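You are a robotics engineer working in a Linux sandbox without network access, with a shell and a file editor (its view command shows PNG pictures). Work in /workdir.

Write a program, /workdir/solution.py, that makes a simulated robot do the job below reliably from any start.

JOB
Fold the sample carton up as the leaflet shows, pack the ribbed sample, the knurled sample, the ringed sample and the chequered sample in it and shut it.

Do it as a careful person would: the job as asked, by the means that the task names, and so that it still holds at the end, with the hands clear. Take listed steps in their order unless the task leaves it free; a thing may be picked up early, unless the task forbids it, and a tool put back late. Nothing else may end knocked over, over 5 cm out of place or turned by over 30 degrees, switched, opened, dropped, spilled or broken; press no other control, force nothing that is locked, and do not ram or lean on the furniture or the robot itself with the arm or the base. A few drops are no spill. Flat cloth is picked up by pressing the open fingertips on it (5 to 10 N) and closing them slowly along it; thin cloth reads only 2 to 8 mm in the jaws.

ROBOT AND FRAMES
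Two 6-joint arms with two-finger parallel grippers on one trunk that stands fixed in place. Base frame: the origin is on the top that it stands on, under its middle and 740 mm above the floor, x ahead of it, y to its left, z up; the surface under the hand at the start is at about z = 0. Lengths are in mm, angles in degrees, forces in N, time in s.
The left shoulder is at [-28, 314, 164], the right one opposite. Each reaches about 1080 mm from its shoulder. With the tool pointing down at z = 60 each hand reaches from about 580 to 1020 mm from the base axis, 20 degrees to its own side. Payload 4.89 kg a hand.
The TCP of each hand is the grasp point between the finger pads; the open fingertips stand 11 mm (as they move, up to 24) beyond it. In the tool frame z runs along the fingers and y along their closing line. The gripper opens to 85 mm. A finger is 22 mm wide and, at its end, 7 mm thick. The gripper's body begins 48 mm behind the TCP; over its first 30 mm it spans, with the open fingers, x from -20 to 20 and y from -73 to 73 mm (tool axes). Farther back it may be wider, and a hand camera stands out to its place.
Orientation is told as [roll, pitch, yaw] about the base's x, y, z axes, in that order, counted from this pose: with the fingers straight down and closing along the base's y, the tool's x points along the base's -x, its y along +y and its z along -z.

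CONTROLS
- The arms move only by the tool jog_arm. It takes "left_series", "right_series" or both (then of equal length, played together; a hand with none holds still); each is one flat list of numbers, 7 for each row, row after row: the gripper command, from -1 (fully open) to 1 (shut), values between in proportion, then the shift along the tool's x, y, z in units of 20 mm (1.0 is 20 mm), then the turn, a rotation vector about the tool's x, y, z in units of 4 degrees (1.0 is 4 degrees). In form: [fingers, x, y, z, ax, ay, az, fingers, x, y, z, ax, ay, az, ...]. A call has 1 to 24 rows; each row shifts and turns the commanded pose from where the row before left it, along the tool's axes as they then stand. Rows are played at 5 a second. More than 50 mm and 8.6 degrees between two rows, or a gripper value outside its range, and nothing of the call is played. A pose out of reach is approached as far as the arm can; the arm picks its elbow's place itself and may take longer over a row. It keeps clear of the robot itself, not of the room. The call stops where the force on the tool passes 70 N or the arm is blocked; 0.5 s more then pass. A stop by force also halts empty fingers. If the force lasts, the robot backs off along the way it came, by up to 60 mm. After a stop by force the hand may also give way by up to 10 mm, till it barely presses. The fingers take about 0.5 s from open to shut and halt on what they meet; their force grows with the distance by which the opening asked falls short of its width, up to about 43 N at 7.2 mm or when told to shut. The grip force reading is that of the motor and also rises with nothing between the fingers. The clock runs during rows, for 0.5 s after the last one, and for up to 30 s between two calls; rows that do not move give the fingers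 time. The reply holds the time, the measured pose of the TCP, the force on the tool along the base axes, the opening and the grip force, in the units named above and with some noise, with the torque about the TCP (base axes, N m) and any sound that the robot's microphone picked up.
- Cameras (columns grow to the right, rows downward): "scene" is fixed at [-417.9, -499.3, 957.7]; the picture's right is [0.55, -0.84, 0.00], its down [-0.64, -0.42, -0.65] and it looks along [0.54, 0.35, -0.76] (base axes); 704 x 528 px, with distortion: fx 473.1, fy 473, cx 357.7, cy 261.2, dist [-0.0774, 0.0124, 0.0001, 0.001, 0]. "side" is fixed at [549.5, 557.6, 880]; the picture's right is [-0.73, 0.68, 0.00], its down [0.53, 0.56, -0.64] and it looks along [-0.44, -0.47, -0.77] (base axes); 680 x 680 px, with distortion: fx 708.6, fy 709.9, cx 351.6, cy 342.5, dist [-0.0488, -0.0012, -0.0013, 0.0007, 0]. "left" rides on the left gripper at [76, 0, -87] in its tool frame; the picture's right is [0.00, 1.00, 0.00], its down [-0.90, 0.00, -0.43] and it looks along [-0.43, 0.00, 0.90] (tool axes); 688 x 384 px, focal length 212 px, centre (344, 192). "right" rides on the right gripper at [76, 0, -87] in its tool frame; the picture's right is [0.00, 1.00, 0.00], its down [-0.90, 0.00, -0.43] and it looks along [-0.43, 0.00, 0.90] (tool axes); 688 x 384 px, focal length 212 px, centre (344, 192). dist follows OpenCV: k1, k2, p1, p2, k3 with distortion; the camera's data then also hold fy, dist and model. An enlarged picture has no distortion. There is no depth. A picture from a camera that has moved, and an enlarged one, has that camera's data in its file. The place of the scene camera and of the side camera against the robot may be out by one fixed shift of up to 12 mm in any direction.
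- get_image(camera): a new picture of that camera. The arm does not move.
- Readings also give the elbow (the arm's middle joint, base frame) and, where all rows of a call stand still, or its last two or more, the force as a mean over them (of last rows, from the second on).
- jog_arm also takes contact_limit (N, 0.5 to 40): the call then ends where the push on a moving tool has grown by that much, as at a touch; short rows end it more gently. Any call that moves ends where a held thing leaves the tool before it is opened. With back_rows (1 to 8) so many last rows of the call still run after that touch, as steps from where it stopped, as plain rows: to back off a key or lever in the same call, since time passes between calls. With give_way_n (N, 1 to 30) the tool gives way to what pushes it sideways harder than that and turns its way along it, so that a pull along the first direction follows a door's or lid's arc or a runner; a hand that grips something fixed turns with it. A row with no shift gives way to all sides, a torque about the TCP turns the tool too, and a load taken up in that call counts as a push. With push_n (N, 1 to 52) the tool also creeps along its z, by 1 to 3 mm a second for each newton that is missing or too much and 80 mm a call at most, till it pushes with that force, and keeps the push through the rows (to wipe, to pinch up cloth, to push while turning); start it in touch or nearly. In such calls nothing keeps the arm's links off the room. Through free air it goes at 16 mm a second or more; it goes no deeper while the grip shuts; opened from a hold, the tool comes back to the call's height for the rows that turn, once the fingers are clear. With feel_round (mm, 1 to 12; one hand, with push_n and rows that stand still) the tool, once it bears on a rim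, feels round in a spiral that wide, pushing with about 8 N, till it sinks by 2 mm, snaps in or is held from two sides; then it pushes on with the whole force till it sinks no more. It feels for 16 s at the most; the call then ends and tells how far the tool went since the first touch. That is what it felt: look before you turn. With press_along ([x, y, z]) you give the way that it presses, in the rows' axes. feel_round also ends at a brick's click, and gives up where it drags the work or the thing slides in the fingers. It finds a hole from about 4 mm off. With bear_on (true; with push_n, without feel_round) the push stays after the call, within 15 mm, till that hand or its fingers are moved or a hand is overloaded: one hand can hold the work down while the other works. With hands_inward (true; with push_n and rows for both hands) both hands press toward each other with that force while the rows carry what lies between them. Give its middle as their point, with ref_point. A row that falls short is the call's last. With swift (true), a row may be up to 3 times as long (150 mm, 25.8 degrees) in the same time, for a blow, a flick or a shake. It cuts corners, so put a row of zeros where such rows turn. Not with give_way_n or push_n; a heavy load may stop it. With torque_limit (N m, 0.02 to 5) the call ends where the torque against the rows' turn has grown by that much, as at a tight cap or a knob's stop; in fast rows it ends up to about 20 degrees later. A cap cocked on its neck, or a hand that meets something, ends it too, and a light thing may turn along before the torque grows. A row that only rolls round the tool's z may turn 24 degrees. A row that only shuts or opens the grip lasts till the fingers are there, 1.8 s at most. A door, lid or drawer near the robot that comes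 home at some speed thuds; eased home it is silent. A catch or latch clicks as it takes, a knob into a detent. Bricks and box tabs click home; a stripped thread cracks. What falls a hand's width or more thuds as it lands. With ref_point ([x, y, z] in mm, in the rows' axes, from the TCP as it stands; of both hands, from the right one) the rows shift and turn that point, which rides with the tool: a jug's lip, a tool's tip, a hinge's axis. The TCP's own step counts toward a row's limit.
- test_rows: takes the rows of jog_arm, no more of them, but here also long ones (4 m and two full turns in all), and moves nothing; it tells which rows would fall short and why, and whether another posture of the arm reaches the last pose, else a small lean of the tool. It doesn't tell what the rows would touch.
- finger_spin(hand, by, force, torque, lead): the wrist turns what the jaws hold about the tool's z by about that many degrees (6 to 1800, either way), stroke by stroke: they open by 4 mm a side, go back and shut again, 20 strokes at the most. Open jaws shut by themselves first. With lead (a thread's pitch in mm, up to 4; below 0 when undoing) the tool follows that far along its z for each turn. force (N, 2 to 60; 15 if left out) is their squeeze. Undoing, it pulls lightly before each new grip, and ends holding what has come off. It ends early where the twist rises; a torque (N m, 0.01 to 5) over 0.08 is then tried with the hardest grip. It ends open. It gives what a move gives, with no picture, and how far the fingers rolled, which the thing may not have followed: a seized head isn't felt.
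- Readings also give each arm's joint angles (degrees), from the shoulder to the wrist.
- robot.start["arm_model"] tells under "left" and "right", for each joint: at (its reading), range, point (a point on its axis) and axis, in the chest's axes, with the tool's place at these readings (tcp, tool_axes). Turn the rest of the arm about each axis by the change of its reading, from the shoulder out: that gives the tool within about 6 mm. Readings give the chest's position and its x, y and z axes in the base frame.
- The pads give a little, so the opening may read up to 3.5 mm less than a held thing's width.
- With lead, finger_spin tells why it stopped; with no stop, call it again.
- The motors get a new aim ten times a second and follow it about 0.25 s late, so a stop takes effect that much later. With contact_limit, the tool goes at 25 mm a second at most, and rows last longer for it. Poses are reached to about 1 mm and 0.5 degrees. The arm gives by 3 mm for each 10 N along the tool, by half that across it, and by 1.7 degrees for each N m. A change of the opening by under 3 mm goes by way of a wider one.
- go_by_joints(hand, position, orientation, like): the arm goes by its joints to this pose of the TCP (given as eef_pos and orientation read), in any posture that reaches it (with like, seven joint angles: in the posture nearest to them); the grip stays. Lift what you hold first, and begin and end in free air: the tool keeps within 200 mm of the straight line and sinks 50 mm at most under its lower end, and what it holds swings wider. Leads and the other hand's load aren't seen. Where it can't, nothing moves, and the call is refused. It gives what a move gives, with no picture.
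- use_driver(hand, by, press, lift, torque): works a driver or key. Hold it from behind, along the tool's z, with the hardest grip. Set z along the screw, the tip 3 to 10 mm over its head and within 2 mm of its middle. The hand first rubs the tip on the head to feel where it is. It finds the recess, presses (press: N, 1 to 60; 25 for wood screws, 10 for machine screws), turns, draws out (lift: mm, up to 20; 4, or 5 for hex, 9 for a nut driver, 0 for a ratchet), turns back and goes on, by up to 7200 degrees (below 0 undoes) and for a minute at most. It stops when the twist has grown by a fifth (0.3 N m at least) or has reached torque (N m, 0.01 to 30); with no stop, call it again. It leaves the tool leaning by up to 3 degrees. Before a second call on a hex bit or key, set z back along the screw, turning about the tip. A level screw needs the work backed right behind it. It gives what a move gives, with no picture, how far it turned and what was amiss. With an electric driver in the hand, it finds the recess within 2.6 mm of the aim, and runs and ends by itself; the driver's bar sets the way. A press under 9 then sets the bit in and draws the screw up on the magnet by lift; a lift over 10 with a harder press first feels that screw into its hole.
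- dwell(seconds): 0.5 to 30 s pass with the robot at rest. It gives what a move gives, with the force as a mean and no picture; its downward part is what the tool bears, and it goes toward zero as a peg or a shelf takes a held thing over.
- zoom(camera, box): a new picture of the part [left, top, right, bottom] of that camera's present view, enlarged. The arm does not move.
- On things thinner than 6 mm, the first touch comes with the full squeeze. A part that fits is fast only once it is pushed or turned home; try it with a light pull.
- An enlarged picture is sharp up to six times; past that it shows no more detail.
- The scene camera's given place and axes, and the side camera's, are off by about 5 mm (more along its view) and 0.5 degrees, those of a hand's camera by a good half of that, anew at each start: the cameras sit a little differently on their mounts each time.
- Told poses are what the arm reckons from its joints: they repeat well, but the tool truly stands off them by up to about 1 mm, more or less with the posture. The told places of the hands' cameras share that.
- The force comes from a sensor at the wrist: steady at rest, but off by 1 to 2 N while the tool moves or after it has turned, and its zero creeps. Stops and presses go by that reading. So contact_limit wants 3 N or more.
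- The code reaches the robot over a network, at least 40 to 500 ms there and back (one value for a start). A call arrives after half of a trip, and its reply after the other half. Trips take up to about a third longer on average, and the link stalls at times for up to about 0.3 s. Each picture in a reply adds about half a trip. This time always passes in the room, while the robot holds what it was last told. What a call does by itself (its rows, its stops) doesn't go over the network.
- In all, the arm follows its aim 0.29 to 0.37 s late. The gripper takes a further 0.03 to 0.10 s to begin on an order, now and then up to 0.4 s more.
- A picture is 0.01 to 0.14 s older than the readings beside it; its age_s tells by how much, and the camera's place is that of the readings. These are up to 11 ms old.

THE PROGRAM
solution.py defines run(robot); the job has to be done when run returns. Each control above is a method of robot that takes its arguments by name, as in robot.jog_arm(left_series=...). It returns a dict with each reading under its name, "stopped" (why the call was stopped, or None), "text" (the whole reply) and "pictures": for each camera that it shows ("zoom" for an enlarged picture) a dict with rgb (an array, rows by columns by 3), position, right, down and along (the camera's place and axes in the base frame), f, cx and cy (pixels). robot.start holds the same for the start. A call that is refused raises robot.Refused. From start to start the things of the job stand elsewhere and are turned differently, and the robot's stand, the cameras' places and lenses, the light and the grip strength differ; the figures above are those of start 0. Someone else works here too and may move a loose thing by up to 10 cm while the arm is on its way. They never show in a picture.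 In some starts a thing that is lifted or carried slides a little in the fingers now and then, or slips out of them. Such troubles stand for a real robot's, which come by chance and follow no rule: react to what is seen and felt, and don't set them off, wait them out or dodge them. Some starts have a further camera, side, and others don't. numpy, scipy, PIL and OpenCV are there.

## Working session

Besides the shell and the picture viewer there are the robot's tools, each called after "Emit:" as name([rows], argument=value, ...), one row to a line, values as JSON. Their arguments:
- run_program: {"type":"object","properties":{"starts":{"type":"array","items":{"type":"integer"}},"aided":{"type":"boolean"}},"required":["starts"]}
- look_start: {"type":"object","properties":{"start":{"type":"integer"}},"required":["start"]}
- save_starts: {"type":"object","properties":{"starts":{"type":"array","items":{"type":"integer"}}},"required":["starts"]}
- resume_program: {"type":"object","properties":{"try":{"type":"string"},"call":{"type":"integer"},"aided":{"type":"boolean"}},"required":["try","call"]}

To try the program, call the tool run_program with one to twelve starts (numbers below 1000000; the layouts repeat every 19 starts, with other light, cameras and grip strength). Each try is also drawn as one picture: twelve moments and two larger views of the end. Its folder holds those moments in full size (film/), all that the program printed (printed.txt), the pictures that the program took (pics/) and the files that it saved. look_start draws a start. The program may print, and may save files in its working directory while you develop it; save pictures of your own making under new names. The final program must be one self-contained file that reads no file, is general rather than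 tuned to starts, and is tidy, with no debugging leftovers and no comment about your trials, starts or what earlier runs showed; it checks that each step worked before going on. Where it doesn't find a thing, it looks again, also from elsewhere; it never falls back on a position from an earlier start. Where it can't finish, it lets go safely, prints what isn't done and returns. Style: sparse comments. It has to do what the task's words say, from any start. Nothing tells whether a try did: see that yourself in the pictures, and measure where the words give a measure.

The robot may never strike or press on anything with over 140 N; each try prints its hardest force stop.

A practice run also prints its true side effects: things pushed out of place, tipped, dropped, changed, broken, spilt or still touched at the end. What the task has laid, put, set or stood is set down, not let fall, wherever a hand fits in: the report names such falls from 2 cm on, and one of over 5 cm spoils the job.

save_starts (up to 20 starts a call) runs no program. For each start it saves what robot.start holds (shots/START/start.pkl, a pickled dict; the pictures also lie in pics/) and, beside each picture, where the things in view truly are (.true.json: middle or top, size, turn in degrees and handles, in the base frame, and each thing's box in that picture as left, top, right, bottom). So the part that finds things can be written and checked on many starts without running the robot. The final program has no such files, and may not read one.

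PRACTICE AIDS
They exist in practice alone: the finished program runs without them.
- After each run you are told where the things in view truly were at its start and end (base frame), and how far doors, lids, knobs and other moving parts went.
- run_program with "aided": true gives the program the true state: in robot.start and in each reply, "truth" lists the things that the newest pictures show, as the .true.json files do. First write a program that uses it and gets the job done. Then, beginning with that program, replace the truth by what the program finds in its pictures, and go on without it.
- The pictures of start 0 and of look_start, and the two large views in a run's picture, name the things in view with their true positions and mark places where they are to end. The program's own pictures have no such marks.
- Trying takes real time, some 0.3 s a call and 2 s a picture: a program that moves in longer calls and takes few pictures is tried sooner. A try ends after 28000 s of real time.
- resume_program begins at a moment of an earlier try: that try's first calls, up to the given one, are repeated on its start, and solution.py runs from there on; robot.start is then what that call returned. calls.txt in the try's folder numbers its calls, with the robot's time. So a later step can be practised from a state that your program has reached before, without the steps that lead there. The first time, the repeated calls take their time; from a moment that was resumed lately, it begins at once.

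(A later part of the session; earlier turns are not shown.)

```bash
cd /workdir; cat ops.py act.py
```

```text
def pry_path(hinge, out, depth, R, over=0., top=52):
    """A shut finger bears on a flat panel's edge, takes it up by friction and lets it go."""
    arc = [(a, depth - over) for a in (0, 1, 3, 7, 12, *range(17, top, 7), top, top)] + [(top, depth + 8), (top * .6, depth + 16)]
    back = -tip_corner(R, -out - Z)
    return Path((hinge + (out * cs(a)[0] + Z * cs(a)[1]) * r + (out * cs(a)[1] - Z * cs(a)[0]) * 1.3 + back, R, 0.)
                for a, r in arc)


def fold_path(hinge, out, depth, R, top):
    """The finger gets under the raised edge and pushes the panel over to the angle top."""
    reach = depth - 12
    points = [out * (depth + 8) + Z * 2]
    for a in (18, 26, 34, 43, 53, 65, 78):
        points.append(out * (depth * cs(a)[0] + 1.5 * cs(a)[1]) + Z * np.clip(depth * cs(a)[1] - 13, 2, reach))
    for a in np.linspace(90, top, 8):
        points.append((out * cs(a)[0] + Z * cs(a)[1]) * reach + (out * cs(a)[1] - Z * cs(a)[0]) * 1.5)
    return Path((hinge + p - tip_corner(R, -out - Z), R, 0.) for p in points)


def ear_path(s, t, cam, lean, start):
    """The nearly shut fingers take an ear like a fork and turn it round its hinge."""
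    def step(a, w=4.5, z=27., aside=0.):
        d = Y * t * cs(a)[0] - X * s * cs(a)[1]
        tilt = lean @ d
        return V(s * (81.5 + aside), t * 83, z) + d * (50 - .35 * tilt), tool(d * cam, d, tilt), w
    return Path([step(start, 44, 62, 4), step(start, 44, 27, 4), step(start + 1, 20, 27, 2), step(start + 5)] +
                [step(a) for a in [*np.linspace(start + 5, 156, 21), *[156] * 8, *np.linspace(156, 94, 9)]] +
                [step(90, 30), step(90, 30), step(90, 30, 65)])


def front_edge(u):
    return 47.2 if abs(u) < 12 else 50.2


def stand_path(u, R):
    """The finger's side takes up the lifted edge of the three front panels, which bend at their foot."""
    chord = 59 + front_edge(u)
    arc = [(0, chord + 8, 0)] + [(a, chord - np.interp(a, [0, 18], [2, 3]), 4) for a in (3, 4, 6, 9, 12, 16, 20, 25, 30, 35, 40, 46, 52, 58, 58, 58)]
    arc += [(50, chord, 8), (35, chord + 6, 12), (25, chord + 16, 12)]
    return Path((V(u, 86.5 + r * cs(a)[0], max(1.5, r * cs(a)[1] - sink)) - tip_corner(R, -Y - Z), R, 0.) for a, r, sink in arc)


def roll_path(u, R):
    """A finger rolls the raised front panels over the ears; the two fingers then close on the double wall."""
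    way = lambda a: Y * cs(a)[0] + Z * cs(a)[1]
    steps = [(165 + front_edge(u), 2, 0), (161 + front_edge(u), 2, 0)]
    for b in (32, 39, 46, 53, 60, 70, 80, *range(90, 163, 8), 163, 164, 165, 166, 167, 168, *range(176, 217, 8)):
        foot, top = np.interp(b, [32, 122], [16, 90]), np.interp(b, [32, 122, 162, 192], [4, 12, 52, 80])
        r = np.interp(b, [90, 114, 162, 164, 168, 216], [front_edge(u), 18, 18, 37, 32, 30])
        _, v, z = V(0, 86.5, 1.5) + way(foot) * 51.5 + way(foot + top) * 7.5 + way(b) * r + way(b - 90) * 1.5
        w = np.interp(b, [164, 168], [0, 50])
        steps.append((v + np.interp(b, [90, 130], [12.5, 6.5]) + w / 2, max(2, z - np.interp(b, [90, 114], [19, 0])), w))
    steps += [(83, z, w) for z, w in ((31, 48), (27, 46), (23, 44), (20, 40), (19, 30), (19, 18), *[(19, 8.5)] * 4)]
    return Path((V(u, v, z - tip_corner(R, -Z)[2]), R, w) for v, z, w in steps)


def on_lid(p, back, lid, flap=0.):
    """Where a point of the flat blank beyond the back crease gets to with the creases at these angles."""
    for v, a in ((-300.5, flap), (-137.5, lid), (-86.5, back)):
        p = V(0, v, 1.5) + rv(-X, a) @ (p - V(0, v, 1.5))
    return p


def lift_path(s, cam, first, last):
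    """A pinch on a wing, which pivots between the pads, swings the lid and the back wall up."""
    def step(a, lean, w=0., off=0.):
        R = tool(Y * cam, Y, lean)
        return on_lid(V(s * 74, -240, 34), min(a, 90), max(0, a - 90)) + R[:, 2] * (9 - off), R, w
    up = [step(a, first + (last - first) * a / 92) for a in np.linspace(0, 92, 20)]
    back = [step(92 - a, last - a) for a in (0, 0, 7, 14, 21, 28, 35)]
    return Path([step(0, first, 30, 40), step(0, first, 30), *[step(0, first)] * 3, *up, *back,
                 *[step(57, last - 35, 30)] * 3, step(57, last - 35, 30, 45)])


def lid_pose(u, R, lid):
    """One open finger bears on the lid; the other comes to stand behind the back wall."""
    ahead = R[:, 1] * np.sign(R[1, 1])
    r = np.interp(lid, [0, 30, 68, 90], [141, 70, 69, 64])
    return pose(on_lid(V(u, -137.5 - r, 0), 90, lid) - ahead * np.interp(lid, [0, 15, 55, 68, 90], [45, 41.5, 41.5, 39, 35])
                - tip_corner(R * (1, 0, 1), Y - Z), R, 70.)


def shut_path(u, R, back):
    ahead = R[:, 1] * np.sign(R[1, 1])
    behind = Path((on_lid(V(u, -300.5, 0), a, 0) + R[:, 2] * 22 - ahead * 47.5, R, 70.) for a in np.linspace(back - 9, 88, 10))
    return sum((lid_pose(u, R, a) for a in range(0, 57, 4)), behind)


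def tuck_pose(u, R, lid, flap):
    return pose(on_lid(V(u, -322, 0), 90, lid, flap) - tip_corner(R, -Y - Z), R)


BASE_SPOTS = [(u, v, 3) for u in (-45, 0, 45) for v in (-62, -30, 0, 30, 62)]
LID_SPOTS = [(u, v, 3) for u in (-40, 0, 40) for v in (-160, -200, -240, -275)]
WALL_SPOTS = [(u, 84, 54.5) for u in (-55, -28, 0, 28, 55)]


def flat_spots(shape):
    front = [(u, v, 3) for u in (-50, 0, 50) for v in (115, 172)]
    return BASE_SPOTS + LID_SPOTS + ([] if 'inner' in shape.raised else front)


def panel_task(shape, name, depth, top, along, spots):
    _, crease, out, _ = PANELS[name]
    edge, ways = abs(np.cross(Z, out)), []
    for x in along:
        hinge = V(*crease, 1.5) + edge * x
        near = [s for s in spots if abs(V(*s) @ edge - x) <= 75]
        for cam in (1, -1):
            for tilt in (0, 15, -15, 30, -30):
                R = tool(out * cam, edge, tilt)
                path = pry_path(hinge, out, depth, R)[0].shifted(out * 8 + Z * 4) + fold_path(hinge, out, depth, R, top)
                ways.append(dict(cost=abs(tilt), path=path, spots=near, args=(hinge, out, depth, R), top=top))
    return Task(name, ways, [shape] + [shape.but({name: a}) for a in (12, 50, 90, 120, top)])


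def side_task(shape, name):
    return panel_task(shape, name, 50, 153, (0, 30, -30, 60, -60), BASE_SPOTS)


def wing_task(shape, name):
    return panel_task(shape, name, 43, 158, (-232, -208, -256), LID_SPOTS)


def flap_task(shape, name):
    return panel_task(shape, name, 43, 102, (0, 30, -30), LID_SPOTS)


def ear_task(shape, name):
    _, s, t = name
    leans = [V(x, y, 0) for x in (0, 15, 30, -15) for y in (0, 15, -15, 30, -30)]
    ways = [dict(cost=np.linalg.norm(lean), path=ear_path(s, t, cam, lean, shape[name] + 3), spots=flat_spots(shape))
            for cam in (1, -1) for lean in leans]
    return Task(name, ways, [shape] + [shape.but({name: a, ('side', s): 88}) for a in (45, 90, 125, 156)])


def stand_task(shape, name):
    ways = [dict(cost=10 * (u == 0), path=stand_path(u, R)[0].shifted(Z * 2.7) + stand_path(u, R), args=(u, R),
                 spots=[s for s in BASE_SPOTS if abs(s[0] - u) < 50])
            for u in (0, 42, -42) for R in (tool(Y), tool(-Y))]
    return Task(name, ways, [shape.but({'front': a, 'top': b, 'inner': b}) for a, b in ((0, 0), (0, 3), (10, 12), (25, 12), (50, 10))])


def roll_task(shape, name):
    presses = [pose(V(u, 81.5, 64) - tip_corner(R, -Z), R) for u in (0, 28, -28, 52, -52) for R, tilt in HOLDS if tilt < 40]
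    ways = [dict(cost=abs(tilt), path=roll_path(u, R), spots=[s for s in BASE_SPOTS if s[1] <= 0], stay=roll_path(u, R)[-1])
            for u in (0, 42, -42) for cam in (1, -1) for tilt in (0, 15, -15, 30, -30) for R in [tool(X * cam, X, tilt)]]
    shapes = [shape.but({'front': a, 'top': b, 'inner': c}) for a, b, c in ((15, 0, 0), (45, 10, 10), (90, 15, 15), (90, 70, 20))]
    return Task(name, ways, shapes, presses, [45 * abs(p.R[0, 1, 2]) + 8 * abs(p.R[0, 0, 2]) for p in presses])


def lift_task(shape, name):
    ways = [dict(cost=abs(first) + abs(last - 40), path=lift_path(s, cam, first, last), spots=BASE_SPOTS + WALL_SPOTS)
            for s in (1, -1) for cam in (1, -1) for first in (0, -15, 15, 30) for last in (40, 48)]
    return Task(name, ways, [shape.but({'back': a}) for a in (0, 20, 45, 70, 90)])


def shut_task(shape, name):
    leans = (0, 15, -15, 30, -30)
    tucks = [(u, rv(Y, aside) @ tool(Y * cam, Y, ahead)) for u in (0, 25, -25) for cam in (1, -1) for ahead in (12, 25) for aside in leans]
    then = [tuck_pose(u, R, 68, 25).shifted(Y * 38 + Z * 8) + tuck_pose(u, R, 68, 53) + tuck_pose(u, R, 79, 102) for u, R in tucks]
    ways = [dict(cost=abs(aside), path=shut_path(u, R, min(50, shape['back'])), spots=WALL_SPOTS, args=(u, R), stay=lid_pose(u, R, 68) + lid_pose(u, R, 90))
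            for u in (0, 25, -25) for cam in (1, -1) for aside in leans[:3] for R in [rv(Y, aside) @ tool(X * cam, -Y, 28)]]
    shapes = [shape.but({'back': a, 'lid': b, 'flap': 38}) for a, b in ((shape['back'], 0), (70, 0), (90, 0), (90, 25), (90, 35), (90, 43), (90, 50), (90, 57))]
    return Task(name, ways, shapes, then, [-15 * R[2, 2] ** 2 for _, R in tucks], tucks)


SLOTS = [(V(41, 2, 3), Y), (V(-41, -9, 3), Y), (V(11, -52, 3), X), (V(-11, 45, 3), X)]


def sample_pose(foot, across, tilt):
    """The fingers shut on a sample that stands at foot, closing along across."""
    cam = np.cross(across, Z)
    R = tool(cam, cam, tilt)
    return pose(foot + Z * (3.5 - tip_corner(R, -Z)[2]) - cam * tilt / 7, R, 46.)


PARK = {h: pose(V(400, 540 * s, 310), tool(-X)) for h, s in SIDE.items()}
SWERVES = [(high, level(a) * d + Z * z) for high, d, z in (
    (85, 0, 0), (85, 45, 0), (85, 100, 0), (170, 0, 0), (85, 90, 140), (265, 0, 0), (265, 80, 0), (345, 0, 0))
    for a in range(0, 360 if d else 1, 45)]


class Cell(Hands):
    """Takes the hands past each other, the carton and the things on the table."""

    def __init__(self, robot):
        super().__init__(robot)
        self.blocks, self.shape = [], Shape({})
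        self.holder = self.loaded = self.place = self.picked = None
        self.wary = 0

    def free(self, A, blocks=None):
        return np.min([A.room(), A.hand[:, 0, 0] + 85] + [block_gap(A.all, b) for b in blocks or self.blocks], 0)

    def room(self, h, path, other=None, place=None, loaded=False):
        A = path.arm(h)
        r = [self.free(A)]
        if other is not None:
            r.append(apart(A, other.arm(OTHER[h])) - self.wary)
        if place is not None:
            r.append(self.shape.gap(to_carton(place, A.all[:, 4:] if len(self.shape.tall) else A.end)) + 6)
        if loaded:
            load = np.c_[path.tip + Z * 8, np.full(len(path), 30)][:, None]
            r += [self.shape.gap(to_carton(place, load)), gap(load, MAST), gap(load, A.root)]
        return np.min(r, 0)

    def route(self, h, a, b, high, swerve):
        a1, b1 = (p.shifted(Z * max(0, high - p.tip[0, 2])) for p in (a, b))
        q = (a1 + b1).arm(h).q
        n = 2 + int(abs(q[1] - q[0]).max() / 7) + 3 * swerve.any()
        P, R = arm_fk(h, np.linspace(q[0], q[1], n))
        w = np.linspace(a.w[0], b.w[0], n)
        tip = P + R[:, :, 2] * tip_z(w)[:, None] + np.sin(np.linspace(0, np.pi, n))[:, None] * swerve
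        tip[:, 0], tip[:, 2] = np.minimum(tip[:, 0], 530), np.maximum(tip[:, 2], high)
        return (a + a1 + Path(zip(tip, R, w))[1:] + b).dense()

    def best_route(self, h, a, b, *around):
        best = None
        for high, swerve in SWERVES:
            path = self.route(h, a, b, high, swerve)
            r = self.room(h, path, *around)
            gone = np.r_[0, np.cumsum(np.linalg.norm(np.diff(path.tip, axis=0), axis=1))]
            grace = np.maximum(12 - r[0] - gone / 12, (12 - r[-1] - (gone[-1] - gone) / 12) * (r[-1] > 0))
            score = (r + np.maximum(grace, 0)).min()
            if best is None or score > best[0]:
                best = score, path
            if score >= 10 or r[-1] < 0:
                break
        return best

    def legs(self, goals):
        """How the hands get to their goals: together if that is clear, else in turn, else by way of their rest."""
        options = []
        if len(goals) == 2:
            routes = {h: self.best_route(h, self.at[h], g, None, self.place, h == self.loaded) for h, g in goals.items()}
            paths = evened({h: p for h, (_, p) in routes.items()})
            A, B = (p.arm(h) for h, p in paths.items())
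            abreast = apart(A, B)
            lagged = min(abreast.min(), gap(A.all[1:], B.all[:-1]).min(), gap(A.all[:-1], B.all[1:]).min()) - 10 - self.wary
            lagged += max(0, 22 - min(abreast[0], abreast[-1]))
            options.append((min(lagged, *(s for s, _ in routes.values())), [paths]))
        moves, known = list(goals.items()), {}
        rests = [r for r in ([], ['left'], ['right'], ['left', 'right'], ['right', 'left']) if {*r} <= {*goals} - {self.loaded}]
        for order in ([(h, PARK[h]) for h in rest] + moves[::k] for rest in rests for k in (1, -1)):
            if options and options[-1][0] >= 8:
                break
            at, steps, score = dict(self.at), [], 99
            for h, g in order:
                key = id(at[h]), id(g), id(at[OTHER[h]])
                s, path = known[key] = known.get(key) or self.best_route(h, at[h], g, at[OTHER[h]], self.place, h == self.loaded)
                at[h], score = g, min(score, s)
                steps.append({h: path})
            options.append((score, steps))
        score, steps = max(options, key=lambda o: o[0])
        if score < -3 - self.wary:
            raise Failed('there is no clear way for the arms')
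        return steps

    def arrange(self, goals):
        """Takes the hands to their goals, with more room each time that the robot finds a leg too tight."""
        try:
            for self.wary in (0, 15, 35):
                if all(self.travel(paths) for paths in self.legs(goals)):
                    return
        finally:
            self.wary = 0
        raise Failed('the arms would not get through')

    def travel(self, paths):
        if not self.possible(paths):
            return False
        stop = self.play({h: p[1:] + p[-1] for h, p in paths.items()}, carrying=bool(self.loaded))
        if stop and 'fell short' in stop:
            reached = {h: np.linalg.norm(p.tip - self.at[h].tip, axis=1).argmin() for h, p in paths.items()}
            self.play({h: p[reached[h]::-1] for h, p in paths.items()})
        elif stop:
            raise Failed(stop)
        for h in paths:
            self.at[h] = self.read(h)
        return not stop

    def lower(self, goals):
        self.must({h: g.shifted(Z * 22) for h, g in goals.items()}, step=22)
        self.must({h: g[[0, 0]] for h, g in goals.items()}, step=5, contact_limit=12)

    def hold(self, h, force):
        spot, self.holder = self.at[h].tip[0], h
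        self.must({h: self.at[h][[0] * 8]}, push_n=force, bear_on=True, press_along=(-self.at[h].R[0, 2]).tolist())
        if abs(self.at[h].tip[0, 2] - spot[2] + 5) > 10:
            raise Failed('the holding finger is not on the carton')

    def release(self):
        h, self.holder = self.holder, None
        if h:
            self.play({h: self.at[h].shifted(Z * 12 - self.at[h].R[0, :, 2] * 20)}, step=12)
            self.at[h] = self.read(h)

    def set_down(self):
        """Lowers the sample till it is borne, and lets go of it."""
        h, at = self.loaded, self.at[self.loaded]
        stop = self.play({h: at.shifted(Z * (-2 - at.tip[0, 2] - tip_corner(at.R[0], -Z)[2]))}, step=2, contact_limit=3, carrying=True)
        if stop and 'fell short' in stop and self.at[h].tip[0, 2] > 20:
            raise Failed('the sample cannot be set down here')
        self.loaded = None
        self.play({h: self.at[h].shifted(Z * .5).opened(54)[[0, 0, 0]]})
        self.play({h: self.at[h].shifted(Z * 75)}, step=25)

    def retreat(self):
        """Lets go of whatever the hands touch; the holder goes last."""
        if self.loaded and self.width(self.loaded) > self.at[self.loaded].w[0] + 3:
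            with suppress(Failed):
                self.arrange({self.loaded: self.picked.shifted(Z * 62)})
            self.set_down()
        for h in sorted(SIDE, key=lambda h: h == self.holder):
            at = self.at[h] = self.read(h)
            if at.tip[0, 2] < 180:
                if 1.5 < self.width(h) < 60 and h != self.holder:
                    at = at.opened(max(34, self.width(h) + 10))
                    self.play({h: at[[0, 0, 0]]})
                if self.play({h: at.shifted(-at.R[0, :, 2] * 65)}, step=15):
                    self.play({h: self.at[h].shifted(Z * 55)}, step=15)
                self.at[h] = self.read(h)
        self.holder = self.loaded = None

    def bear(self, h, start, out, push):
        """Feels for the table and then a panel's edge near start; tells their offset and how far the hand gives."""
        near = start.shifted(out * 8)
        idle, dz = self.force(h), 0.
        for _ in range(4):
            dz -= 1.8
            self.must({h: near.shifted(Z * dz)[[0, 0]]}, step=1.1)
            felt = (self.force(h) - idle)[2]
            if felt > 2:
                break
        dz += felt / 3.5 + .2
        self.must({h: near.shifted(Z * dz)})
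        self.play({h: start.shifted(Z * dz - out * 6)}, step=2, contact_limit=3)
        felt = 0.
        for _ in range(4):
            self.must({h: self.at[h].shifted(out * (felt - push) / 3.8)[[0, 0]]})
            felt = (self.force(h) - idle) @ out
            if felt > .8 * push:
                break
        offset = self.at[h].tip[0] - start.tip[0] + out * felt / 4
        if felt < push / 2 or abs(offset @ out) > 8:
            raise Failed('the edge is not felt where it was seen')
        return offset, felt / 4
```

```bash
cd /workdir; cat plan.py; cat dbg.py aid.py dry.py drys.sh lg.sh pk.py
```

```text
POSTS = ((0, 0, 47, 4, 75), (0, 0, 80, 70, 150), (-25, 0, 55, 150, 400), (60, 420, 84, 4, 400), (60, -420, 84, 4, 400),
         (159, 307, 74, 100, 400))
HOLDS = [(tool(level(cam), level(way), tilt), tilt) for tilt in (0, 15, 30, 42) for way in range(0, 360 if tilt else 1, 45)
         for cam in range(0, 360, 90)]
BEHIND_TIPS = [i for i in range(18) if i not in (0, 5)]


class Holds:
    """The ways a shut finger can press on the given spots without meeting a raised panel."""

    def __init__(self, spots, shapes):
        holds = [(V(*s) - Z * tip_corner(R, -Z)[2], R, 0., k, tilt) for k, s in enumerate(spots) for R, tilt in HOLDS
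                 if tilt < 40 or s[2] > 3]
        hands = Path(x[:3] for x in holds).arm('left').hand
        free = np.min([s.gap(hands[:, BEHIND_TIPS]) - 6 for s in shapes] + [s.gap(hands + (0, 0, 8, 0)) for s in shapes], 0) > 4
        holds = [x for x, ok in zip(holds, free) if ok]
        self.spots, self.poses, self.balls = spots, Path(x[:3] for x in holds), hands[free]
        self.spot, self.tilt = np.array([x[3:] for x in holds]).T


class Task:
    """One fold: the paths that would do it, the spots that hold the carton meanwhile, the shapes it goes through."""

    def __init__(self, name, ways, shapes, then=(), then_costs=(), then_args=()):
        self.name, self.shapes, self.then, self.then_costs, self.then_args = name, shapes, then, then_costs, then_args
        self.tall = np.vstack([s.tall for s in shapes])
        self.then_keys = then and joined(then)
        self.ways = sorted(ways, key=lambda w: w['cost'])
        for k, w in enumerate(self.ways):
            w.update(keys=w['path'].dense(60, 25).few(12), name=(name, k))
        self.keys = joined(w['keys'] for w in self.ways)
        self.cuts = np.cumsum([0] + [len(w['keys']) for w in self.ways])
        self.holds = Holds(sorted({s for w in self.ways for s in w['spots']}), shapes)

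    def off_shoulder(self, A, at):
        """How far the tall parts of the carton keep off the arm's shoulder and upper arm."""
        if not len(self.tall):
            return np.full(len(A.q), 99.)
        return gap(A.root[:, 4:10], np.c_[to_base(at, self.tall), np.full(len(self.tall), 4)])

    def partners(self, way):
        """The holds that suit a way and keep clear of its hand."""
        if 'partners' not in way:
            i = np.flatnonzero(np.isin(self.holds.spot, [self.holds.spots.index(s) for s in way['spots']]))
            for hand in way['keys'].arm('left').hand:
                i = i[gap(self.holds.balls[i], hand) > 3]
            way['partners'] = i
        return way['partners']


class Packing:
    """The grips on a sample that stands at (x, y, yaw, z), and the poses that set it into the free slots."""

    def __init__(self, name, at, shape, slots):
        self.name, self.at, self.shapes = name, at, [shape]
        tilts = 0, 15, -15, 30, -30
        self.grips = joined(sample_pose(Z * at[3], level(90 * k), tilt) for tilt in tilts for k in range(4))
        self.puts = joined(sample_pose(p, across * s, tilt) for tilt in tilts for p, across in slots for s in (1, -1))
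        grip_tilt, put_tilt = np.repeat(tilts, 4), np.repeat(tilts, 2 * len(slots))
        self.pairs = (grip_tilt[:, None] == put_tilt) & (shape.gap(self.puts.opened(54).arm('left').hand) > 0)
        self.cost = abs(put_tilt) / 2 + np.arange(len(put_tilt)) // 2 % len(slots) * 3
        self.picks = {}


def pinches(shape):
    """The ways the open fingers can straddle a raised wall to take the carton along."""
    walls = [(X * s * 82.5, Y) for s in (1, -1) if shape['side', s] > 70]
    walls += [(Y * 83, X)] * (shape['inner'] > 80 and shape['front'] > 80)
    grips = Path((p + along * d + Z * 28, tool(along * cam, along, tilt), 36.)
                 for p, along in walls for d in (0, 32, -32) for cam in (1, -1) for tilt in (0, 15, -15, 30, -30))
    return grips[shape.gap(grips.arm('left').hand) > 0]


class Planner(Cell):
    """Chooses where the carton is to lie for a fold, which hand folds and how the other holds it down."""

    def __init__(self, robot):
        super().__init__(robot)
        self.tried, self.samples, self.setbacks = Counter(), {}, 0

    def carton_room(self, shape, at):
        """How far the carton, at each of these places, keeps off the things and posts around it."""
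        at = np.reshape(at, (-1, 3))
        xy = (shape.rim[:, 0] + 1j * shape.rim[:, 1]) * np.exp(1j * np.radians(at[:, 2:])) + at[:, :1] + 1j * at[:, 1:2]
        z = shape.rim[:, 2]
        balls = np.stack([xy.real, xy.imag, z + 0 * xy.real, 0 * xy.real], -1).astype(np.float32)
        d = [block_gap(balls, b) for b in self.blocks] + [at[:, 0] - 5, 450 - xy.imag.max(1)]
        d += [abs(xy[:, (z > low) & (z < high)] - x - 1j * y).min(1, initial=999) - r for x, y, r, low, high in POSTS]
        return np.min(d, 0)

    def slides(self, a, b):
        n = 2 + int(max(np.hypot(*(b - a)[:2]) / 10, abs(b - a)[2] / 2))
        room = self.carton_room(self.shape, np.linspace(a, b, n))
        return room.min() >= min(7, room[0] - .5)

    def places(self, margin, fine):
        """The places that the carton can be slid to, nearest first, and the place before each on its way."""
        cell = V(20, 20, 7.5) / fine
        steps = np.mgrid[-17 * fine:17 * fine + 1, -19 * fine:19 * fine + 1, -20 * fine:20 * fine + 1].reshape(3, -1).T
        steps = steps[(steps[:, 2] == 0) | bool(self.shape.raised)]
        steps = steps[np.linalg.norm(steps, axis=1).argsort()]
        grid = self.place + steps * cell
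        keep = ((grid > (10, -40, -110)) & (grid < (340, 340, 60))).all(1) | ~steps.any(1)
        grid, steps = grid[keep], steps[keep]
        room = np.concatenate([self.carton_room(self.shape, g) for g in np.array_split(grid, 20)])
        keep = room >= np.minimum(margin, room[0] - .5 + np.linalg.norm(steps * cell, axis=1) / 12)
        grid, steps = grid[keep], steps[keep]
        a, b = cKDTree(steps).query_pairs(1.8, output_type='ndarray').T
        cost = np.linalg.norm((grid[a] - grid[b]) * (1, 1, 1.5), axis=1)
        far, before = dijkstra(csr_matrix((cost, (a, b)), (len(grid),) * 2), False, 0, True)
        order = far.argsort()[:np.isfinite(far).sum()]
        return grid, order[steps[order, 2] % 2 == 0], before

    def fit(self, task, at, need, cross):
        """The cheapest pair of way and hold with that much room, at one place of the carton."""
        found = []
        for W, H in (('left', 'right'), ('right', 'left')):
            A = task.keys.placed(at).arm(W)
            room = np.minimum.reduceat(np.minimum(self.free(A), task.off_shoulder(A, at)), task.cuts[:-1])
            B = None
            for k in np.flatnonzero(room >= need):
                way, rows = task.ways[k], slice(task.cuts[k], task.cuts[k + 1])
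                if abs(np.diff(A.q[rows], axis=0)).max() > 120 or self.tried[way['name'], W] > 1:
                    continue
                if task.then and self.follow(task, way, W, at)[0] < need:
                    continue
                if B is None:
                    B = task.holds.poses.placed(at).arm(H)
                    held = np.min([self.free(B), gap(B.end, B.root) - 34, B.hand[:, 0, 0] + 53, task.off_shoulder(B, at)], 0)
                    cost = abs(B.q - PARK[H].arm(H).q).max(1) / 8 + task.holds.tilt / 3
                i = task.partners(way)
                crossed = (B.hand[:, -4, 1] - A.hand[rows, -4, 1].mean()) * SIDE[W]
                i = i[(held[i] >= need) & (crossed[i] < cross)]
                r = np.minimum(held[i], room[k])
                for balls in A.all[rows]:
                    r = np.minimum(r, gap(B.all[i], balls))
                    i, r = i[r >= need], r[r >= need]
                if len(i):
                    c = cost[i] + way['cost'] - 1.5 * np.minimum(r, 25) + abs(A.q[rows][0] - PARK[W].arm(W).q).max() / 8
                    c += np.clip(crossed[i] + 60, 0, 250) / 3 + 40 * self.tried[way['name'], W]
                    j = c.argmin()
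                    found.append((c[j], task, W, way, task.holds.poses[i[j]], r[j]))
                    if sum(f[2] == W for f in found) >= 4:
                        break
        for f in sorted(found, key=lambda f: f[0])[:3]:
            if self.reachable({f[2]: f[3]['path'][0].placed(at), OTHER[f[2]]: f[4].placed(at)}):
                return f

    def fit_sample(self, task, at, need, _):
        """The cheapest hand, grip and slot with that much room, at one place of the carton."""
        found = []
        for h in SIDE:
            rest = PARK[OTHER[h]].arm(OTHER[h])
            picks, puts = task.grips.opened(64).placed(task.at), task.puts.opened(54).placed(at)
            if h not in task.picks:
                A = picks.arm(h)
                close = np.min([self.shape.gap(to_carton(self.place, A.end))] + [block_gap(A.hand, b) for b in self.sample_blocks(task.name)], 0)
                task.picks[h] = A.q, np.minimum(np.minimum(self.free(A, self.blocks[:1]), apart(A, rest)), 15 + 2 * close - 99 * (close < 0))
            (q, room), B = task.picks[h], puts.arm(h)
            room = np.minimum(room[:, None], np.minimum(self.free(B), apart(B, rest)))
            cost = task.cost - 2 * np.minimum(room, 25) + abs(q[:, None] - B.q).max(2) / 12
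            found += [(cost[i, j] + 30 * self.tried[task.name, h, i], h, i, j) for i, j in np.argwhere(task.pairs & (room >= need))]
        for cost, h, i, j in sorted(found)[:4]:
            a, b = task.grips[i].placed(task.at).shifted(Z * 62), task.puts[j].placed(at).shifted(Z * 75)
            if min(self.best_route(h, a, b, PARK[OTHER[h]], at, True)[0], self.best_route(h, PARK[h], a, PARK[OTHER[h]], at)[0]) > 4:
                return cost, task, h, i, j

    def sample_blocks(self, but):
        return [(x, y, yaw, 23, 23, z + 18, 0) for name, (x, y, yaw, z) in self.samples.items() if name != but]

    def follow(self, task, way, W, at):
        """The best second part of a task for the hand that held the carton, and its room."""
        H = OTHER[W]
        B, stay = task.then_keys.placed(at).arm(H), way['stay'].placed(at).arm(W).all
        room = [self.free(B), task.off_shoulder(B, at)] + [gap(B.all, balls) for balls in stay]
        room = np.min(room, 0).reshape(len(task.then), -1).min(1)
        turn = abs(B.q - self.at[H].arm(H).q).max(1).reshape(len(task.then), -1)[:, 0]
        return room.max(), (turn / 20 - np.minimum(room, 22) + 3 * np.maximum(6 - room, 0) + task.then_costs).argsort()

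    def reachable(self, goals):
        return any(all(self.best_route(h, PARK[h], goals[h], other)[0] > 6 for h, other in ((a, PARK[b]), (b, goals[a])))
                   for a, b in (('left', 'right'), ('right', 'left')))

    def plan(self, tasks, fit, moves):
        """The nearest place of the carton at which one of the tasks can be done, and the way there."""
        more, maps = 6 * min(2, self.setbacks), {(2, 0): (self.place[None], [0], None)}
        for need, cross, most, kind in ((max(2, 8 + more - 3 * moves), 60 + 50 * moves, 1, (2, 0)), (14 + more, 40, 260, (9, 1)),
                                        (8, 60, 600, (9, 1)), (4, 140, 600, (9, 1)), (4, 500, 2500, (1, 2)), (0, 500, 1200, (1, 1))):
            grid, order, before = maps[kind] = maps.get(kind) or self.places(*kind)
            fits = np.array([np.min([self.carton_room(s, grid[order]) for s in t.shapes], 0) > kind[0] + 1 for t in tasks])
            for k in np.flatnonzero(fits.any(0))[:most]:
                found = [f for f in (fit(t, grid[order[k]], need, cross) for t, ok in zip(tasks, fits[:, k]) if ok) if f]
                if found:
                    way = [order[k]]
                    while way[0]:
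                        way.insert(0, before[way[0]])
                    return min(found, key=lambda f: f[0])[1:], grid[way]
        raise Failed('the arms cannot get at the %s' % (tasks[0].name,))

    def straighten(self, way):
        """The same way of the carton in few legs and even steps."""
        out, i = [way[0]], 0
        while i < len(way) - 1:
            j = max(j for j in range(i + 1, len(way)) if j == i + 1 or self.slides(way[i], way[j]))
            n = 1 + int(max(np.hypot(*(way[j] - way[i])[:2]) / 14, abs(way[j] - way[i])[2] / 3))
            out += list(np.linspace(way[i], way[j], n + 1)[1:])
            i = j
        return out

    def grip_for(self, way):
        """The hand and grip that take the carton farthest along its way, and how far."""
        grips = pinches(self.shape) if self.shape.raised else Holds(BASE_SPOTS, [self.shape]).poses
        found = []
        for h in SIDE:
            arms = [grips.placed(at).arm(h) for at in way]
            parked = PARK[OTHER[h]].arm(OTHER[h])
            room = np.array([np.min([self.free(A), apart(A, parked), self.shape.gap(to_carton(at, A.root[:, 4:10]))], 0)
                             for A, at in zip(arms, way)])
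            smooth = abs(np.diff([A.q for A in [arms[0]] + arms], axis=0)).max(2) < 40
            good = np.cumprod((room > 6) & smooth, 0)
            cost = -99 * good.sum(0) - np.minimum(np.where(good, room, 99).min(0), 25) - 60 * grips.R[:, 2, 2] ** 2
            cost += abs(arms[0].q - self.at[h].arm(h).q).max(1) / 10
            if not self.shape.raised:
                cost += np.linalg.norm(grips.tip[:, :2], axis=1) / 2
            found += [(cost[i], h, grips[i], good[:, i].sum()) for i in cost.argsort()[:6]]
        for _, h, grip, n in sorted(found, key=lambda f: f[0]):
            if n > 1 and self.best_route(h, PARK[h], grip.placed(self.place), PARK[OTHER[h]])[0] > 4:
                return h, grip, n
        raise Failed('no hand can move the carton')


import pickle, time
np.set_printoptions(precision=1, suppress=True, linewidth=200)
DRY = False
LAYS=[((20.0, 165.0, -15.0), [(410.0, 188.0, -100.0, 210.0, 96.5, 270.0, 146.0), (199.1, -230.9, -154.9, 158.0, 45.0, 25.0, 0.0)]), ((167.0, 182.0, -30.0), [(478.0, 69.0, -104.0, 210.0, 96.5, 270.0, 146.0), (289.3, -255.1, -168.1, 158.0, 45.0, 25.0, 0.0)]), ((72.0, 180.0, -24.0), [(449.0, 85.0, -80.0, 210.0, 96.5, 270.0, 146.0), (287.6, -299.3, 29.4, 158.0, 45.0, 25.0, 0.0)]), ((35.0, 168.0, 4.0), [(425.0, 103.0, -81.0, 210.0, 96.5, 270.0, 146.0), (133.3, -263.7, 170.4, 158.0, 45.0, 25.0, 0.0)]), ((41.0, 228.0, 17.0), [(454.0, 117.0, -88.0, 210.0, 96.5, 270.0, 146.0), (213.1, -295.5, -77.3, 158.0, 45.0, 25.0, 0.0)]), ((175.0, 230.0, -6.0), [(480.0, 76.0, -91.0, 210.0, 96.5, 270.0, 146.0), (166.0, -232.5, 148.5, 158.0, 45.0, 25.0, 0.0)]), ((210.0, 164.0, -1.0), [(453.0, 102.0, -86.0, 210.0, 96.5, 270.0, 146.0), (309.6, -293.2, 159.5, 158.0, 45.0, 25.0, 0.0)]), ((47.0, 225.0, -29.0), [(385.0, 34.0, -100.0, 210.0, 96.5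, 270.0, 146.0), (130.7, -290.5, -8.8, 158.0, 45.0, 25.0, 0.0)]), ((89.0, 235.0, 25.0), [(400.0, 143.0, -83.0, 210.0, 96.5, 270.0, 146.0), (253.0, -264.9, 61.2, 158.0, 45.0, 25.0, 0.0)]), ((83.0, 182.0, -22.0), [(461.0, 125.0, -90.0, 210.0, 96.5, 270.0, 146.0), (298.6, -253.9, -164.5, 158.0, 45.0, 25.0, 0.0)]), ((80.0, 219.0, -2.0), [(443.0, 68.0, -72.0, 210.0, 96.5, 270.0, 146.0), (159.5, -274.2, 3.3, 158.0, 45.0, 25.0, 0.0)]), ((110.0, 233.0, -13.0), [(443.0, 93.0, -88.0, 210.0, 96.5, 270.0, 146.0), (290.3, -269.0, -28.8, 158.0, 45.0, 25.0, 0.0)]), ((72.0, 182.0, -12.0), [(492.0, 83.0, -75.0, 210.0, 96.5, 270.0, 146.0), (282.5, -291.5, 168.9, 158.0, 45.0, 25.0, 0.0)]), ((37.0, 165.0, -8.0), [(390.0, 105.0, -97.0, 210.0, 96.5, 270.0, 146.0), (206.3, -242.9, -26.3, 158.0, 45.0, 25.0, 0.0)]), ((15.0, 216.0, -7.0), [(437.0, 119.0, -100.0, 210.0, 96.5, 270.0, 146.0), (152.0, -231.7, -171.7, 158.0, 45.0, 25.0, 0.0)]), ((171.0, 216.0, 12.0), [(426.0, 121.0, -77.0, 210.0, 96.5, 270.0, 146.0), (230.2, -247.8, -3.5, 158.0, 45.0, 25.0, 0.0)]), ((102.0, 204.0, 11.0), [(453.0, 14.0, -99.0, 210.0, 96.5, 270.0, 146.0), (116.5, -241.1, -177.5, 158.0, 45.0, 25.0, 0.0)]), ((66.0, 236.0, 34.0), [(465.0, 109.0, -91.0, 210.0, 96.5, 270.0, 146.0), (291.6, -219.8, -160.2, 158.0, 45.0, 25.0, 0.0)]), ((29.0, 201.0, 11.0), [(450.0, 109.0, -78.0, 210.0, 96.5, 270.0, 146.0), (150.3, -244.8, 164.5, 158.0, 45.0, 25.0, 0.0)])]
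NAMES = {'front': 'front wall', 'top': 'wall top', 'inner': 'inner wall', 'back': 'back wall', 'lid': 'lid', 'flap': 'lid flap'}
for s, c in ((1, 'left'), (-1, 'right')):
    NAMES['side', s] = c + ' side'; NAMES['wing', s] = c + ' lid wing'; NAMES['ear', s, 1] = c + ' front ear'; NAMES['ear', s, -1] = c + ' back ear'
def parts(r): return {t['name'].replace('sample carton ', ''): t for t in r.get('truth', [])}
def angles(r): return ' '.join('%s=%.0f' % (''.join(w[0] for w in k.split()) if k != 'lid' else k, t['now']) for k, t in sorted(parts(r).items()) if abs(t.get('now', 0)) > 2)
def pl(r):
    t = parts(r).get('sample carton')
    return t and V(*t['centre'][:2], t['yaw'] % 360 - 180)

import builtins
def print(*a):
    if DRY or str(a[0]).startswith('Not done'): builtins.print(*a)
    if not DRY:
        with open('log.txt', 'a') as f: builtins.print(*a, file=f)

class Spy:
    """wraps the robot: remembers the newest reply and all truth seen"""
    def __init__(s, robot): s.r = robot; s.start = robot.start; s.Refused = robot.Refused; s.now = robot.start; s.n = 0; s.known = parts(robot.start); s.fmax = 0
    def __getattr__(s, k):
        def f(**a):
            r = getattr(s.r, k)(**a); s.now = r; s.n += 1; s.known.update(parts(r))
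            if r.get('stopped') and 'changed by' not in r['stopped']: print('   STOP', s.n, r['stopped'][:90])
            if r.get('heard') and not DRY: print('   heard', s.n, r['heard'])
            for h in SIDE:
                if h + '_wrist_force' in r and k == 'jog_arm' and h + '_series' in a and 'push_n' not in a: s.fmax = max(s.fmax, np.linalg.norm(r[h + '_wrist_force']))
            return r
        return f

def log(b, *a):
    print('[%d t%.0f]' % (b.robot.n, b.last['time_s']), *a)
def wrap(cls, name, before=None, after=None):
    f = getattr(cls, name)
    def g(b, *a, **k):
        if before: before(b, *a, **k)
        t = time.process_time(); r = f(b, *a, **k); b.cpu = time.process_time() - t
        if after: after(b, r, *a, **k)
        return r
    setattr(cls, name, g)
def keep(b, v, *a):
    v.truth = b.robot.now.get('truth'); v.n = b.robot.n; v.at = {h: tuple(b.read(h))[0] for h in SIDE}
def save(b, kind, views, **more):
    if DRY: return
    pickle.dump(dict(kind=kind, place=b.place, folds=b.shape.folds, samples=dict(b.samples), blocks=b.blocks, known=b.robot.known, more=more,
                     views=[dict(hand=v.hand, balls=v.balls, truth=v.truth, at=v.at, n=v.n, picture={k: v.picture[k] for k in ('rgb', 'position', 'right', 'down', 'along', 'f', 'cx', 'cy')}) for v in views]),
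                open('d%03d_%s.pkl' % (b.robot.n, kind), 'wb'))
wrap(Eyes, 'picture', after=keep)
wrap(Planner, 'plan', after=lambda b, r, *a: log(b, 'plan', r[0][0].name, r[0][1], r[1][-1], 'cost %.0f room %.0f' % (r[0][2]['cost'], r[0][4]) if len(r[0]) == 5 else r[0][0].grips.R[r[0][2], :, 2], 'legs %d cpu %.0f' % (len(r[1]), b.cpu)))
wrap(Cell, 'bear', after=lambda b, r, *a: log(b, '  bear', to_carton((0, 0, b.place[2]), r[0]), '%.0f N' % (r[1] * 4)))
_play = Hands.play
def play(b, paths, **k):
    r = _play(b, paths, **k)
    if r and 'fell short' in r and k.get('step') != 12:
        print('   SHORT', b.robot.n, r, {h: b.read(h).arm(h).q[0].round(1).tolist() for h in SIDE}, [l[60:170] for l in b.last['text'].split('\n') if 'out of reach' in l])
    return r
Hands.play = play
def traced(name, keys):
    f = getattr(Job, name)
    def g(b, *a):
        b.trace = keys.split()
        if not DRY: print('  >', name, a[1] if len(a) > 1 else a[0], {h: (to_carton(b.place, p.tip[0]).round().tolist(), (rv(Z, -b.place[2]) @ p.R[0, :, 2]).round(1).tolist()) for h, p in b.at.items()})
        try: return f(b, *a)
        finally: b.trace = None
    setattr(Job, name, g)
for n, k in (('roll_front', 'fw wt iw'), ('raise_lid', 'bw lid'), ('shut_lid', 'bw lid lf llw rlw'), ('pack_sample', '')): traced(n, k)
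def after_play(b, r, paths, **k):
    if getattr(b, 'trace', None) is None or DRY: return
    a = ' '.join(x for x in angles(b.last).split() if x.split('=')[0] in b.trace); p = pl(b.last)
    print('    ~', b.robot.n, *['%s %s F%s w%.1f' % (h[0], to_carton(b.place, b.read(h).tip[0]).round().astype(int).tolist(), (rv(Z, -b.place[2]) @ b.force(h)).round().astype(int).tolist(), b.width(h)) for h in SIDE if h in paths or h == b.holder],
          '' if p is None or abs(p - b.place).max() < 2 else 'MOVED %s' % to_carton((0, 0, b.place[2]), p - b.place).round(), a, (r or '')[:50])
wrap(Hands, 'play', after=after_play)
_run = run
def run(robot):
    r = Spy(robot)
    try: _run(r)
    except Exception:
        import traceback; print('Not done', traceback.format_exc()[-700:])
    print('END', r.n, angles({'truth': list(r.known.values())}))


def true_samples(b):
    for n in SAMPLES:
        t = b.robot.known.get(n + ' sample')
        if t:
            old = b.samples.get(n); yaw = t['yaw'] if old is None else old[2] + (t['yaw'] - old[2] + 45) % 90 - 45
            b.samples[n] = V(*t['centre'][:2], yaw, t['foot_top_z'][0])
def take_stock(b, views):
    b.place = pl(b.robot.start); b.blocks = min(LAYS, key=lambda l: np.abs(V(*l[0]) - b.place).sum())[1]; true_samples(b)
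    save(b, 'stock', views); log(b, 'stock', b.place)
def calibrate(b, views):
    save(b, 'calib', views); p = pl(b.robot.now)
    if p is not None and not DRY: b.place = p
    log(b, 'calibrated', len(views), b.place)
def measure(b, view, creases):
    save(b, 'look', [view], creases=creases)
    if DRY: return
    r = b.robot.now; p = pl(r); P = parts(r)
    log(b, 'look', view.hand[0], p, 'off', p - b.place, angles(r), 'Fmax %.0f' % b.robot.fmax); b.place = p; b.robot.fmax = 0
    b.shape = b.shape.but({k: P[n]['now'] for k, n in NAMES.items() if n in P and (k in creases or k in b.shape.folds)})
def confirm(b, views):
    save(b, 'hover', views); p = pl(b.robot.now)
    if not DRY and p is not None and abs(p - b.place).max() > 3: raise Failed('MOVED %s' % (p - b.place))
def spot_sample(b, view, name):
    save(b, 'spot', [view], name=name); old = b.samples[name]
    if not DRY: true_samples(b)
    if np.hypot(*(b.samples[name] - old)[:2]) > 12: raise Failed('SAMPLE MOVED %s' % (b.samples[name] - old))
def check_load(b, view, name):
    save(b, 'load', [view], name=name)
    if DRY: b.samples[name] = V(*b.at[view.hand].tip[0, :2], 0, 3)
def find_sample(b, name):
    if not DRY: true_samples(b)
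    log(b, '  samples', {n[:2]: to_carton(b.place, s[[0, 1, 3]]).round().tolist() for n, s in b.samples.items() if np.hypot(*(s[:2] - b.place[:2])) < 200})
for f in (take_stock, calibrate, measure, confirm, spot_sample, check_load, find_sample): setattr(Eyes, f.__name__, f)
import sys,pickle,numpy as np,json,glob
import solution as S
from scipy.spatial.transform import Rotation as Rot
R0=np.diag([-1.,1,-1])
class Fake:
    class Refused(Exception): pass
    def __init__(s,i):
        s.start=pickle.load(open(f'shots/{i}/start.pkl','rb')); s.r=dict(s.start); th={}
        for f in glob.glob(f'shots/{i}/pics/*.true.json'):
            for t in json.load(open(f))['things']: th[t['name']]=t
        s.start['truth']=s.r['truth']=list(th.values()); s.r['stopped']=None
    def jog_arm(s,**k):
        r=dict(s.r); r['stopped']=None
        for h in ('left','right'):
            a=k.get(h+'_series')
            if not a: continue
            p=np.array(r[h+'_eef_pos']); R=Rot.from_euler('xyz',r[h+'_orientation'],degrees=True).as_matrix()@R0; a=np.reshape(a,(-1,7))
            assert len(a)<=24
            for x in a:
                assert np.linalg.norm(x[1:4])<2.5 and np.linalg.norm(x[4:])<2.15
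                p=p+R@x[1:4]*20; R=R@Rot.from_rotvec(x[4:]*4,degrees=True).as_matrix()
            w=round((1-x[0])*42.5,1); w={0:2.8,7.5:9.7,36:46 if p[2]<400 and s.job.__dict__.get('packing') else 36}.get(w,w)
            r[h+'_eef_pos']=list(p); r[h+'_orientation']=list(Rot.from_matrix(R@R0).as_euler('xyz',degrees=True)); r[h+'_grip_width']=w
        r['heard']='click, click'; r['text']=''; r['time_s']=round(r['time_s']+.2*max(len(k.get(h+'_series',[])) for h in ('left','right'))/7+.8,1); s.r=r; return r
    def get_image(s,camera): return s.start
    def zoom(s,camera,box): return dict(s.start,pictures={'zoom':s.start['pictures'][camera]})
    def dwell(s,seconds): s.r['time_s']+=seconds; return s.r
    def test_rows(s,**k): return dict(text='')
S.DRY=True
S.Cell.bear=lambda b,*a:(np.zeros(3),4.)
f=Fake(int(sys.argv[1]))
S.wrap(S.Job,'survey',before=lambda b:setattr(f,'job',b)); S.wrap(S.Job,'pack',before=lambda b:setattr(b,'packing',1),after=lambda b,r:setattr(b,'packing',0))
import os; os.chdir('tmp'); N=sys.argv[1]
job=S.Job(S.Spy(f)); f.job=job; steps=list(job.steps().items()); k0=int(sys.argv[2]) if len(sys.argv)>2 else 0; k1=int(sys.argv[3]) if len(sys.argv)>3 else 99
if k0:
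    st,f.r=pickle.load(open(f'dry/{N}_{k0}.pkl','rb')); job.__dict__.update(st)
try:
    for k,(title,step) in list(enumerate(steps))[k0:k1]:
        step(); pickle.dump(({k:v for k,v in job.__dict__.items() if k!='robot'},f.r),open(f'dry/{N}_{k+1}.pkl','wb'))
except S.Failed as e: print('Not done',title,e)
print('END',round(f.r['time_s']))
# drys.sh "layouts" [from [to]]
export OMP_NUM_THREADS=1 OPENBLAS_NUM_THREADS=1
echo $1 | tr ' ' '\n' | timeout 575 xargs -P2 -I{} sh -c "python3 dry.py {} $2 $3 > tmp/dry/{}.txt 2>&1"
for i in $1; do echo "$i: carries $(grep -c 'legs [2-9]\|legs 1[0-9]' tmp/dry/$i.txt) minroom $(grep -o 'room [-0-9]*' tmp/dry/$i.txt | sort -k2 -n | head -1) $(grep -h 'again\|Not done\|Error\|END' tmp/dry/$i.txt | cut -c1-90 | uniq -c | tr -s ' ' | tr '\n' '|')"; done
# lg.sh run start from_pattern [n]
awk "/$3/{f=1} f" runs/$1_start$2/log.txt | sed -E 's/ (lbe|lfe|rbe|rfe|ls|rs)=[-0-9]+//g; s/cpu [0-9]+//; s/stopped in row//; s/; the comm.*//; s/ +/ /g; s/\. / /g; s/\.\]/]/g' | grep -v '^Trying again: *[0-9]' | cut -c1-120 | head -${4:-20}
import sys,pickle,cv2,numpy as np,os
# pk.py cols W pickle[:view] ... -> tmp/v.png
cols,W=int(sys.argv[1]),int(sys.argv[2]); g=[]
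for f in sys.argv[3:]:
    f,_,k=f.partition(':'); d=pickle.load(open(f,'rb'))
    for v in (d['views'] if not k else [d['views'][int(k)]]):
        im=cv2.resize(v['picture']['rgb'][:,:,::-1],(W,W*384//688),interpolation=cv2.INTER_AREA)
        cv2.putText(im,f.split('start')[-1][:-4],(4,14),0,.45,(0,255,255),1,cv2.LINE_AA); g.append(im)
g+=[0*g[0]]*(-len(g)%cols)
cv2.imwrite('/workdir/tmp/v.png',np.vstack([np.hstack(g[i:i+cols]) for i in range(0,len(g),cols)]))
```

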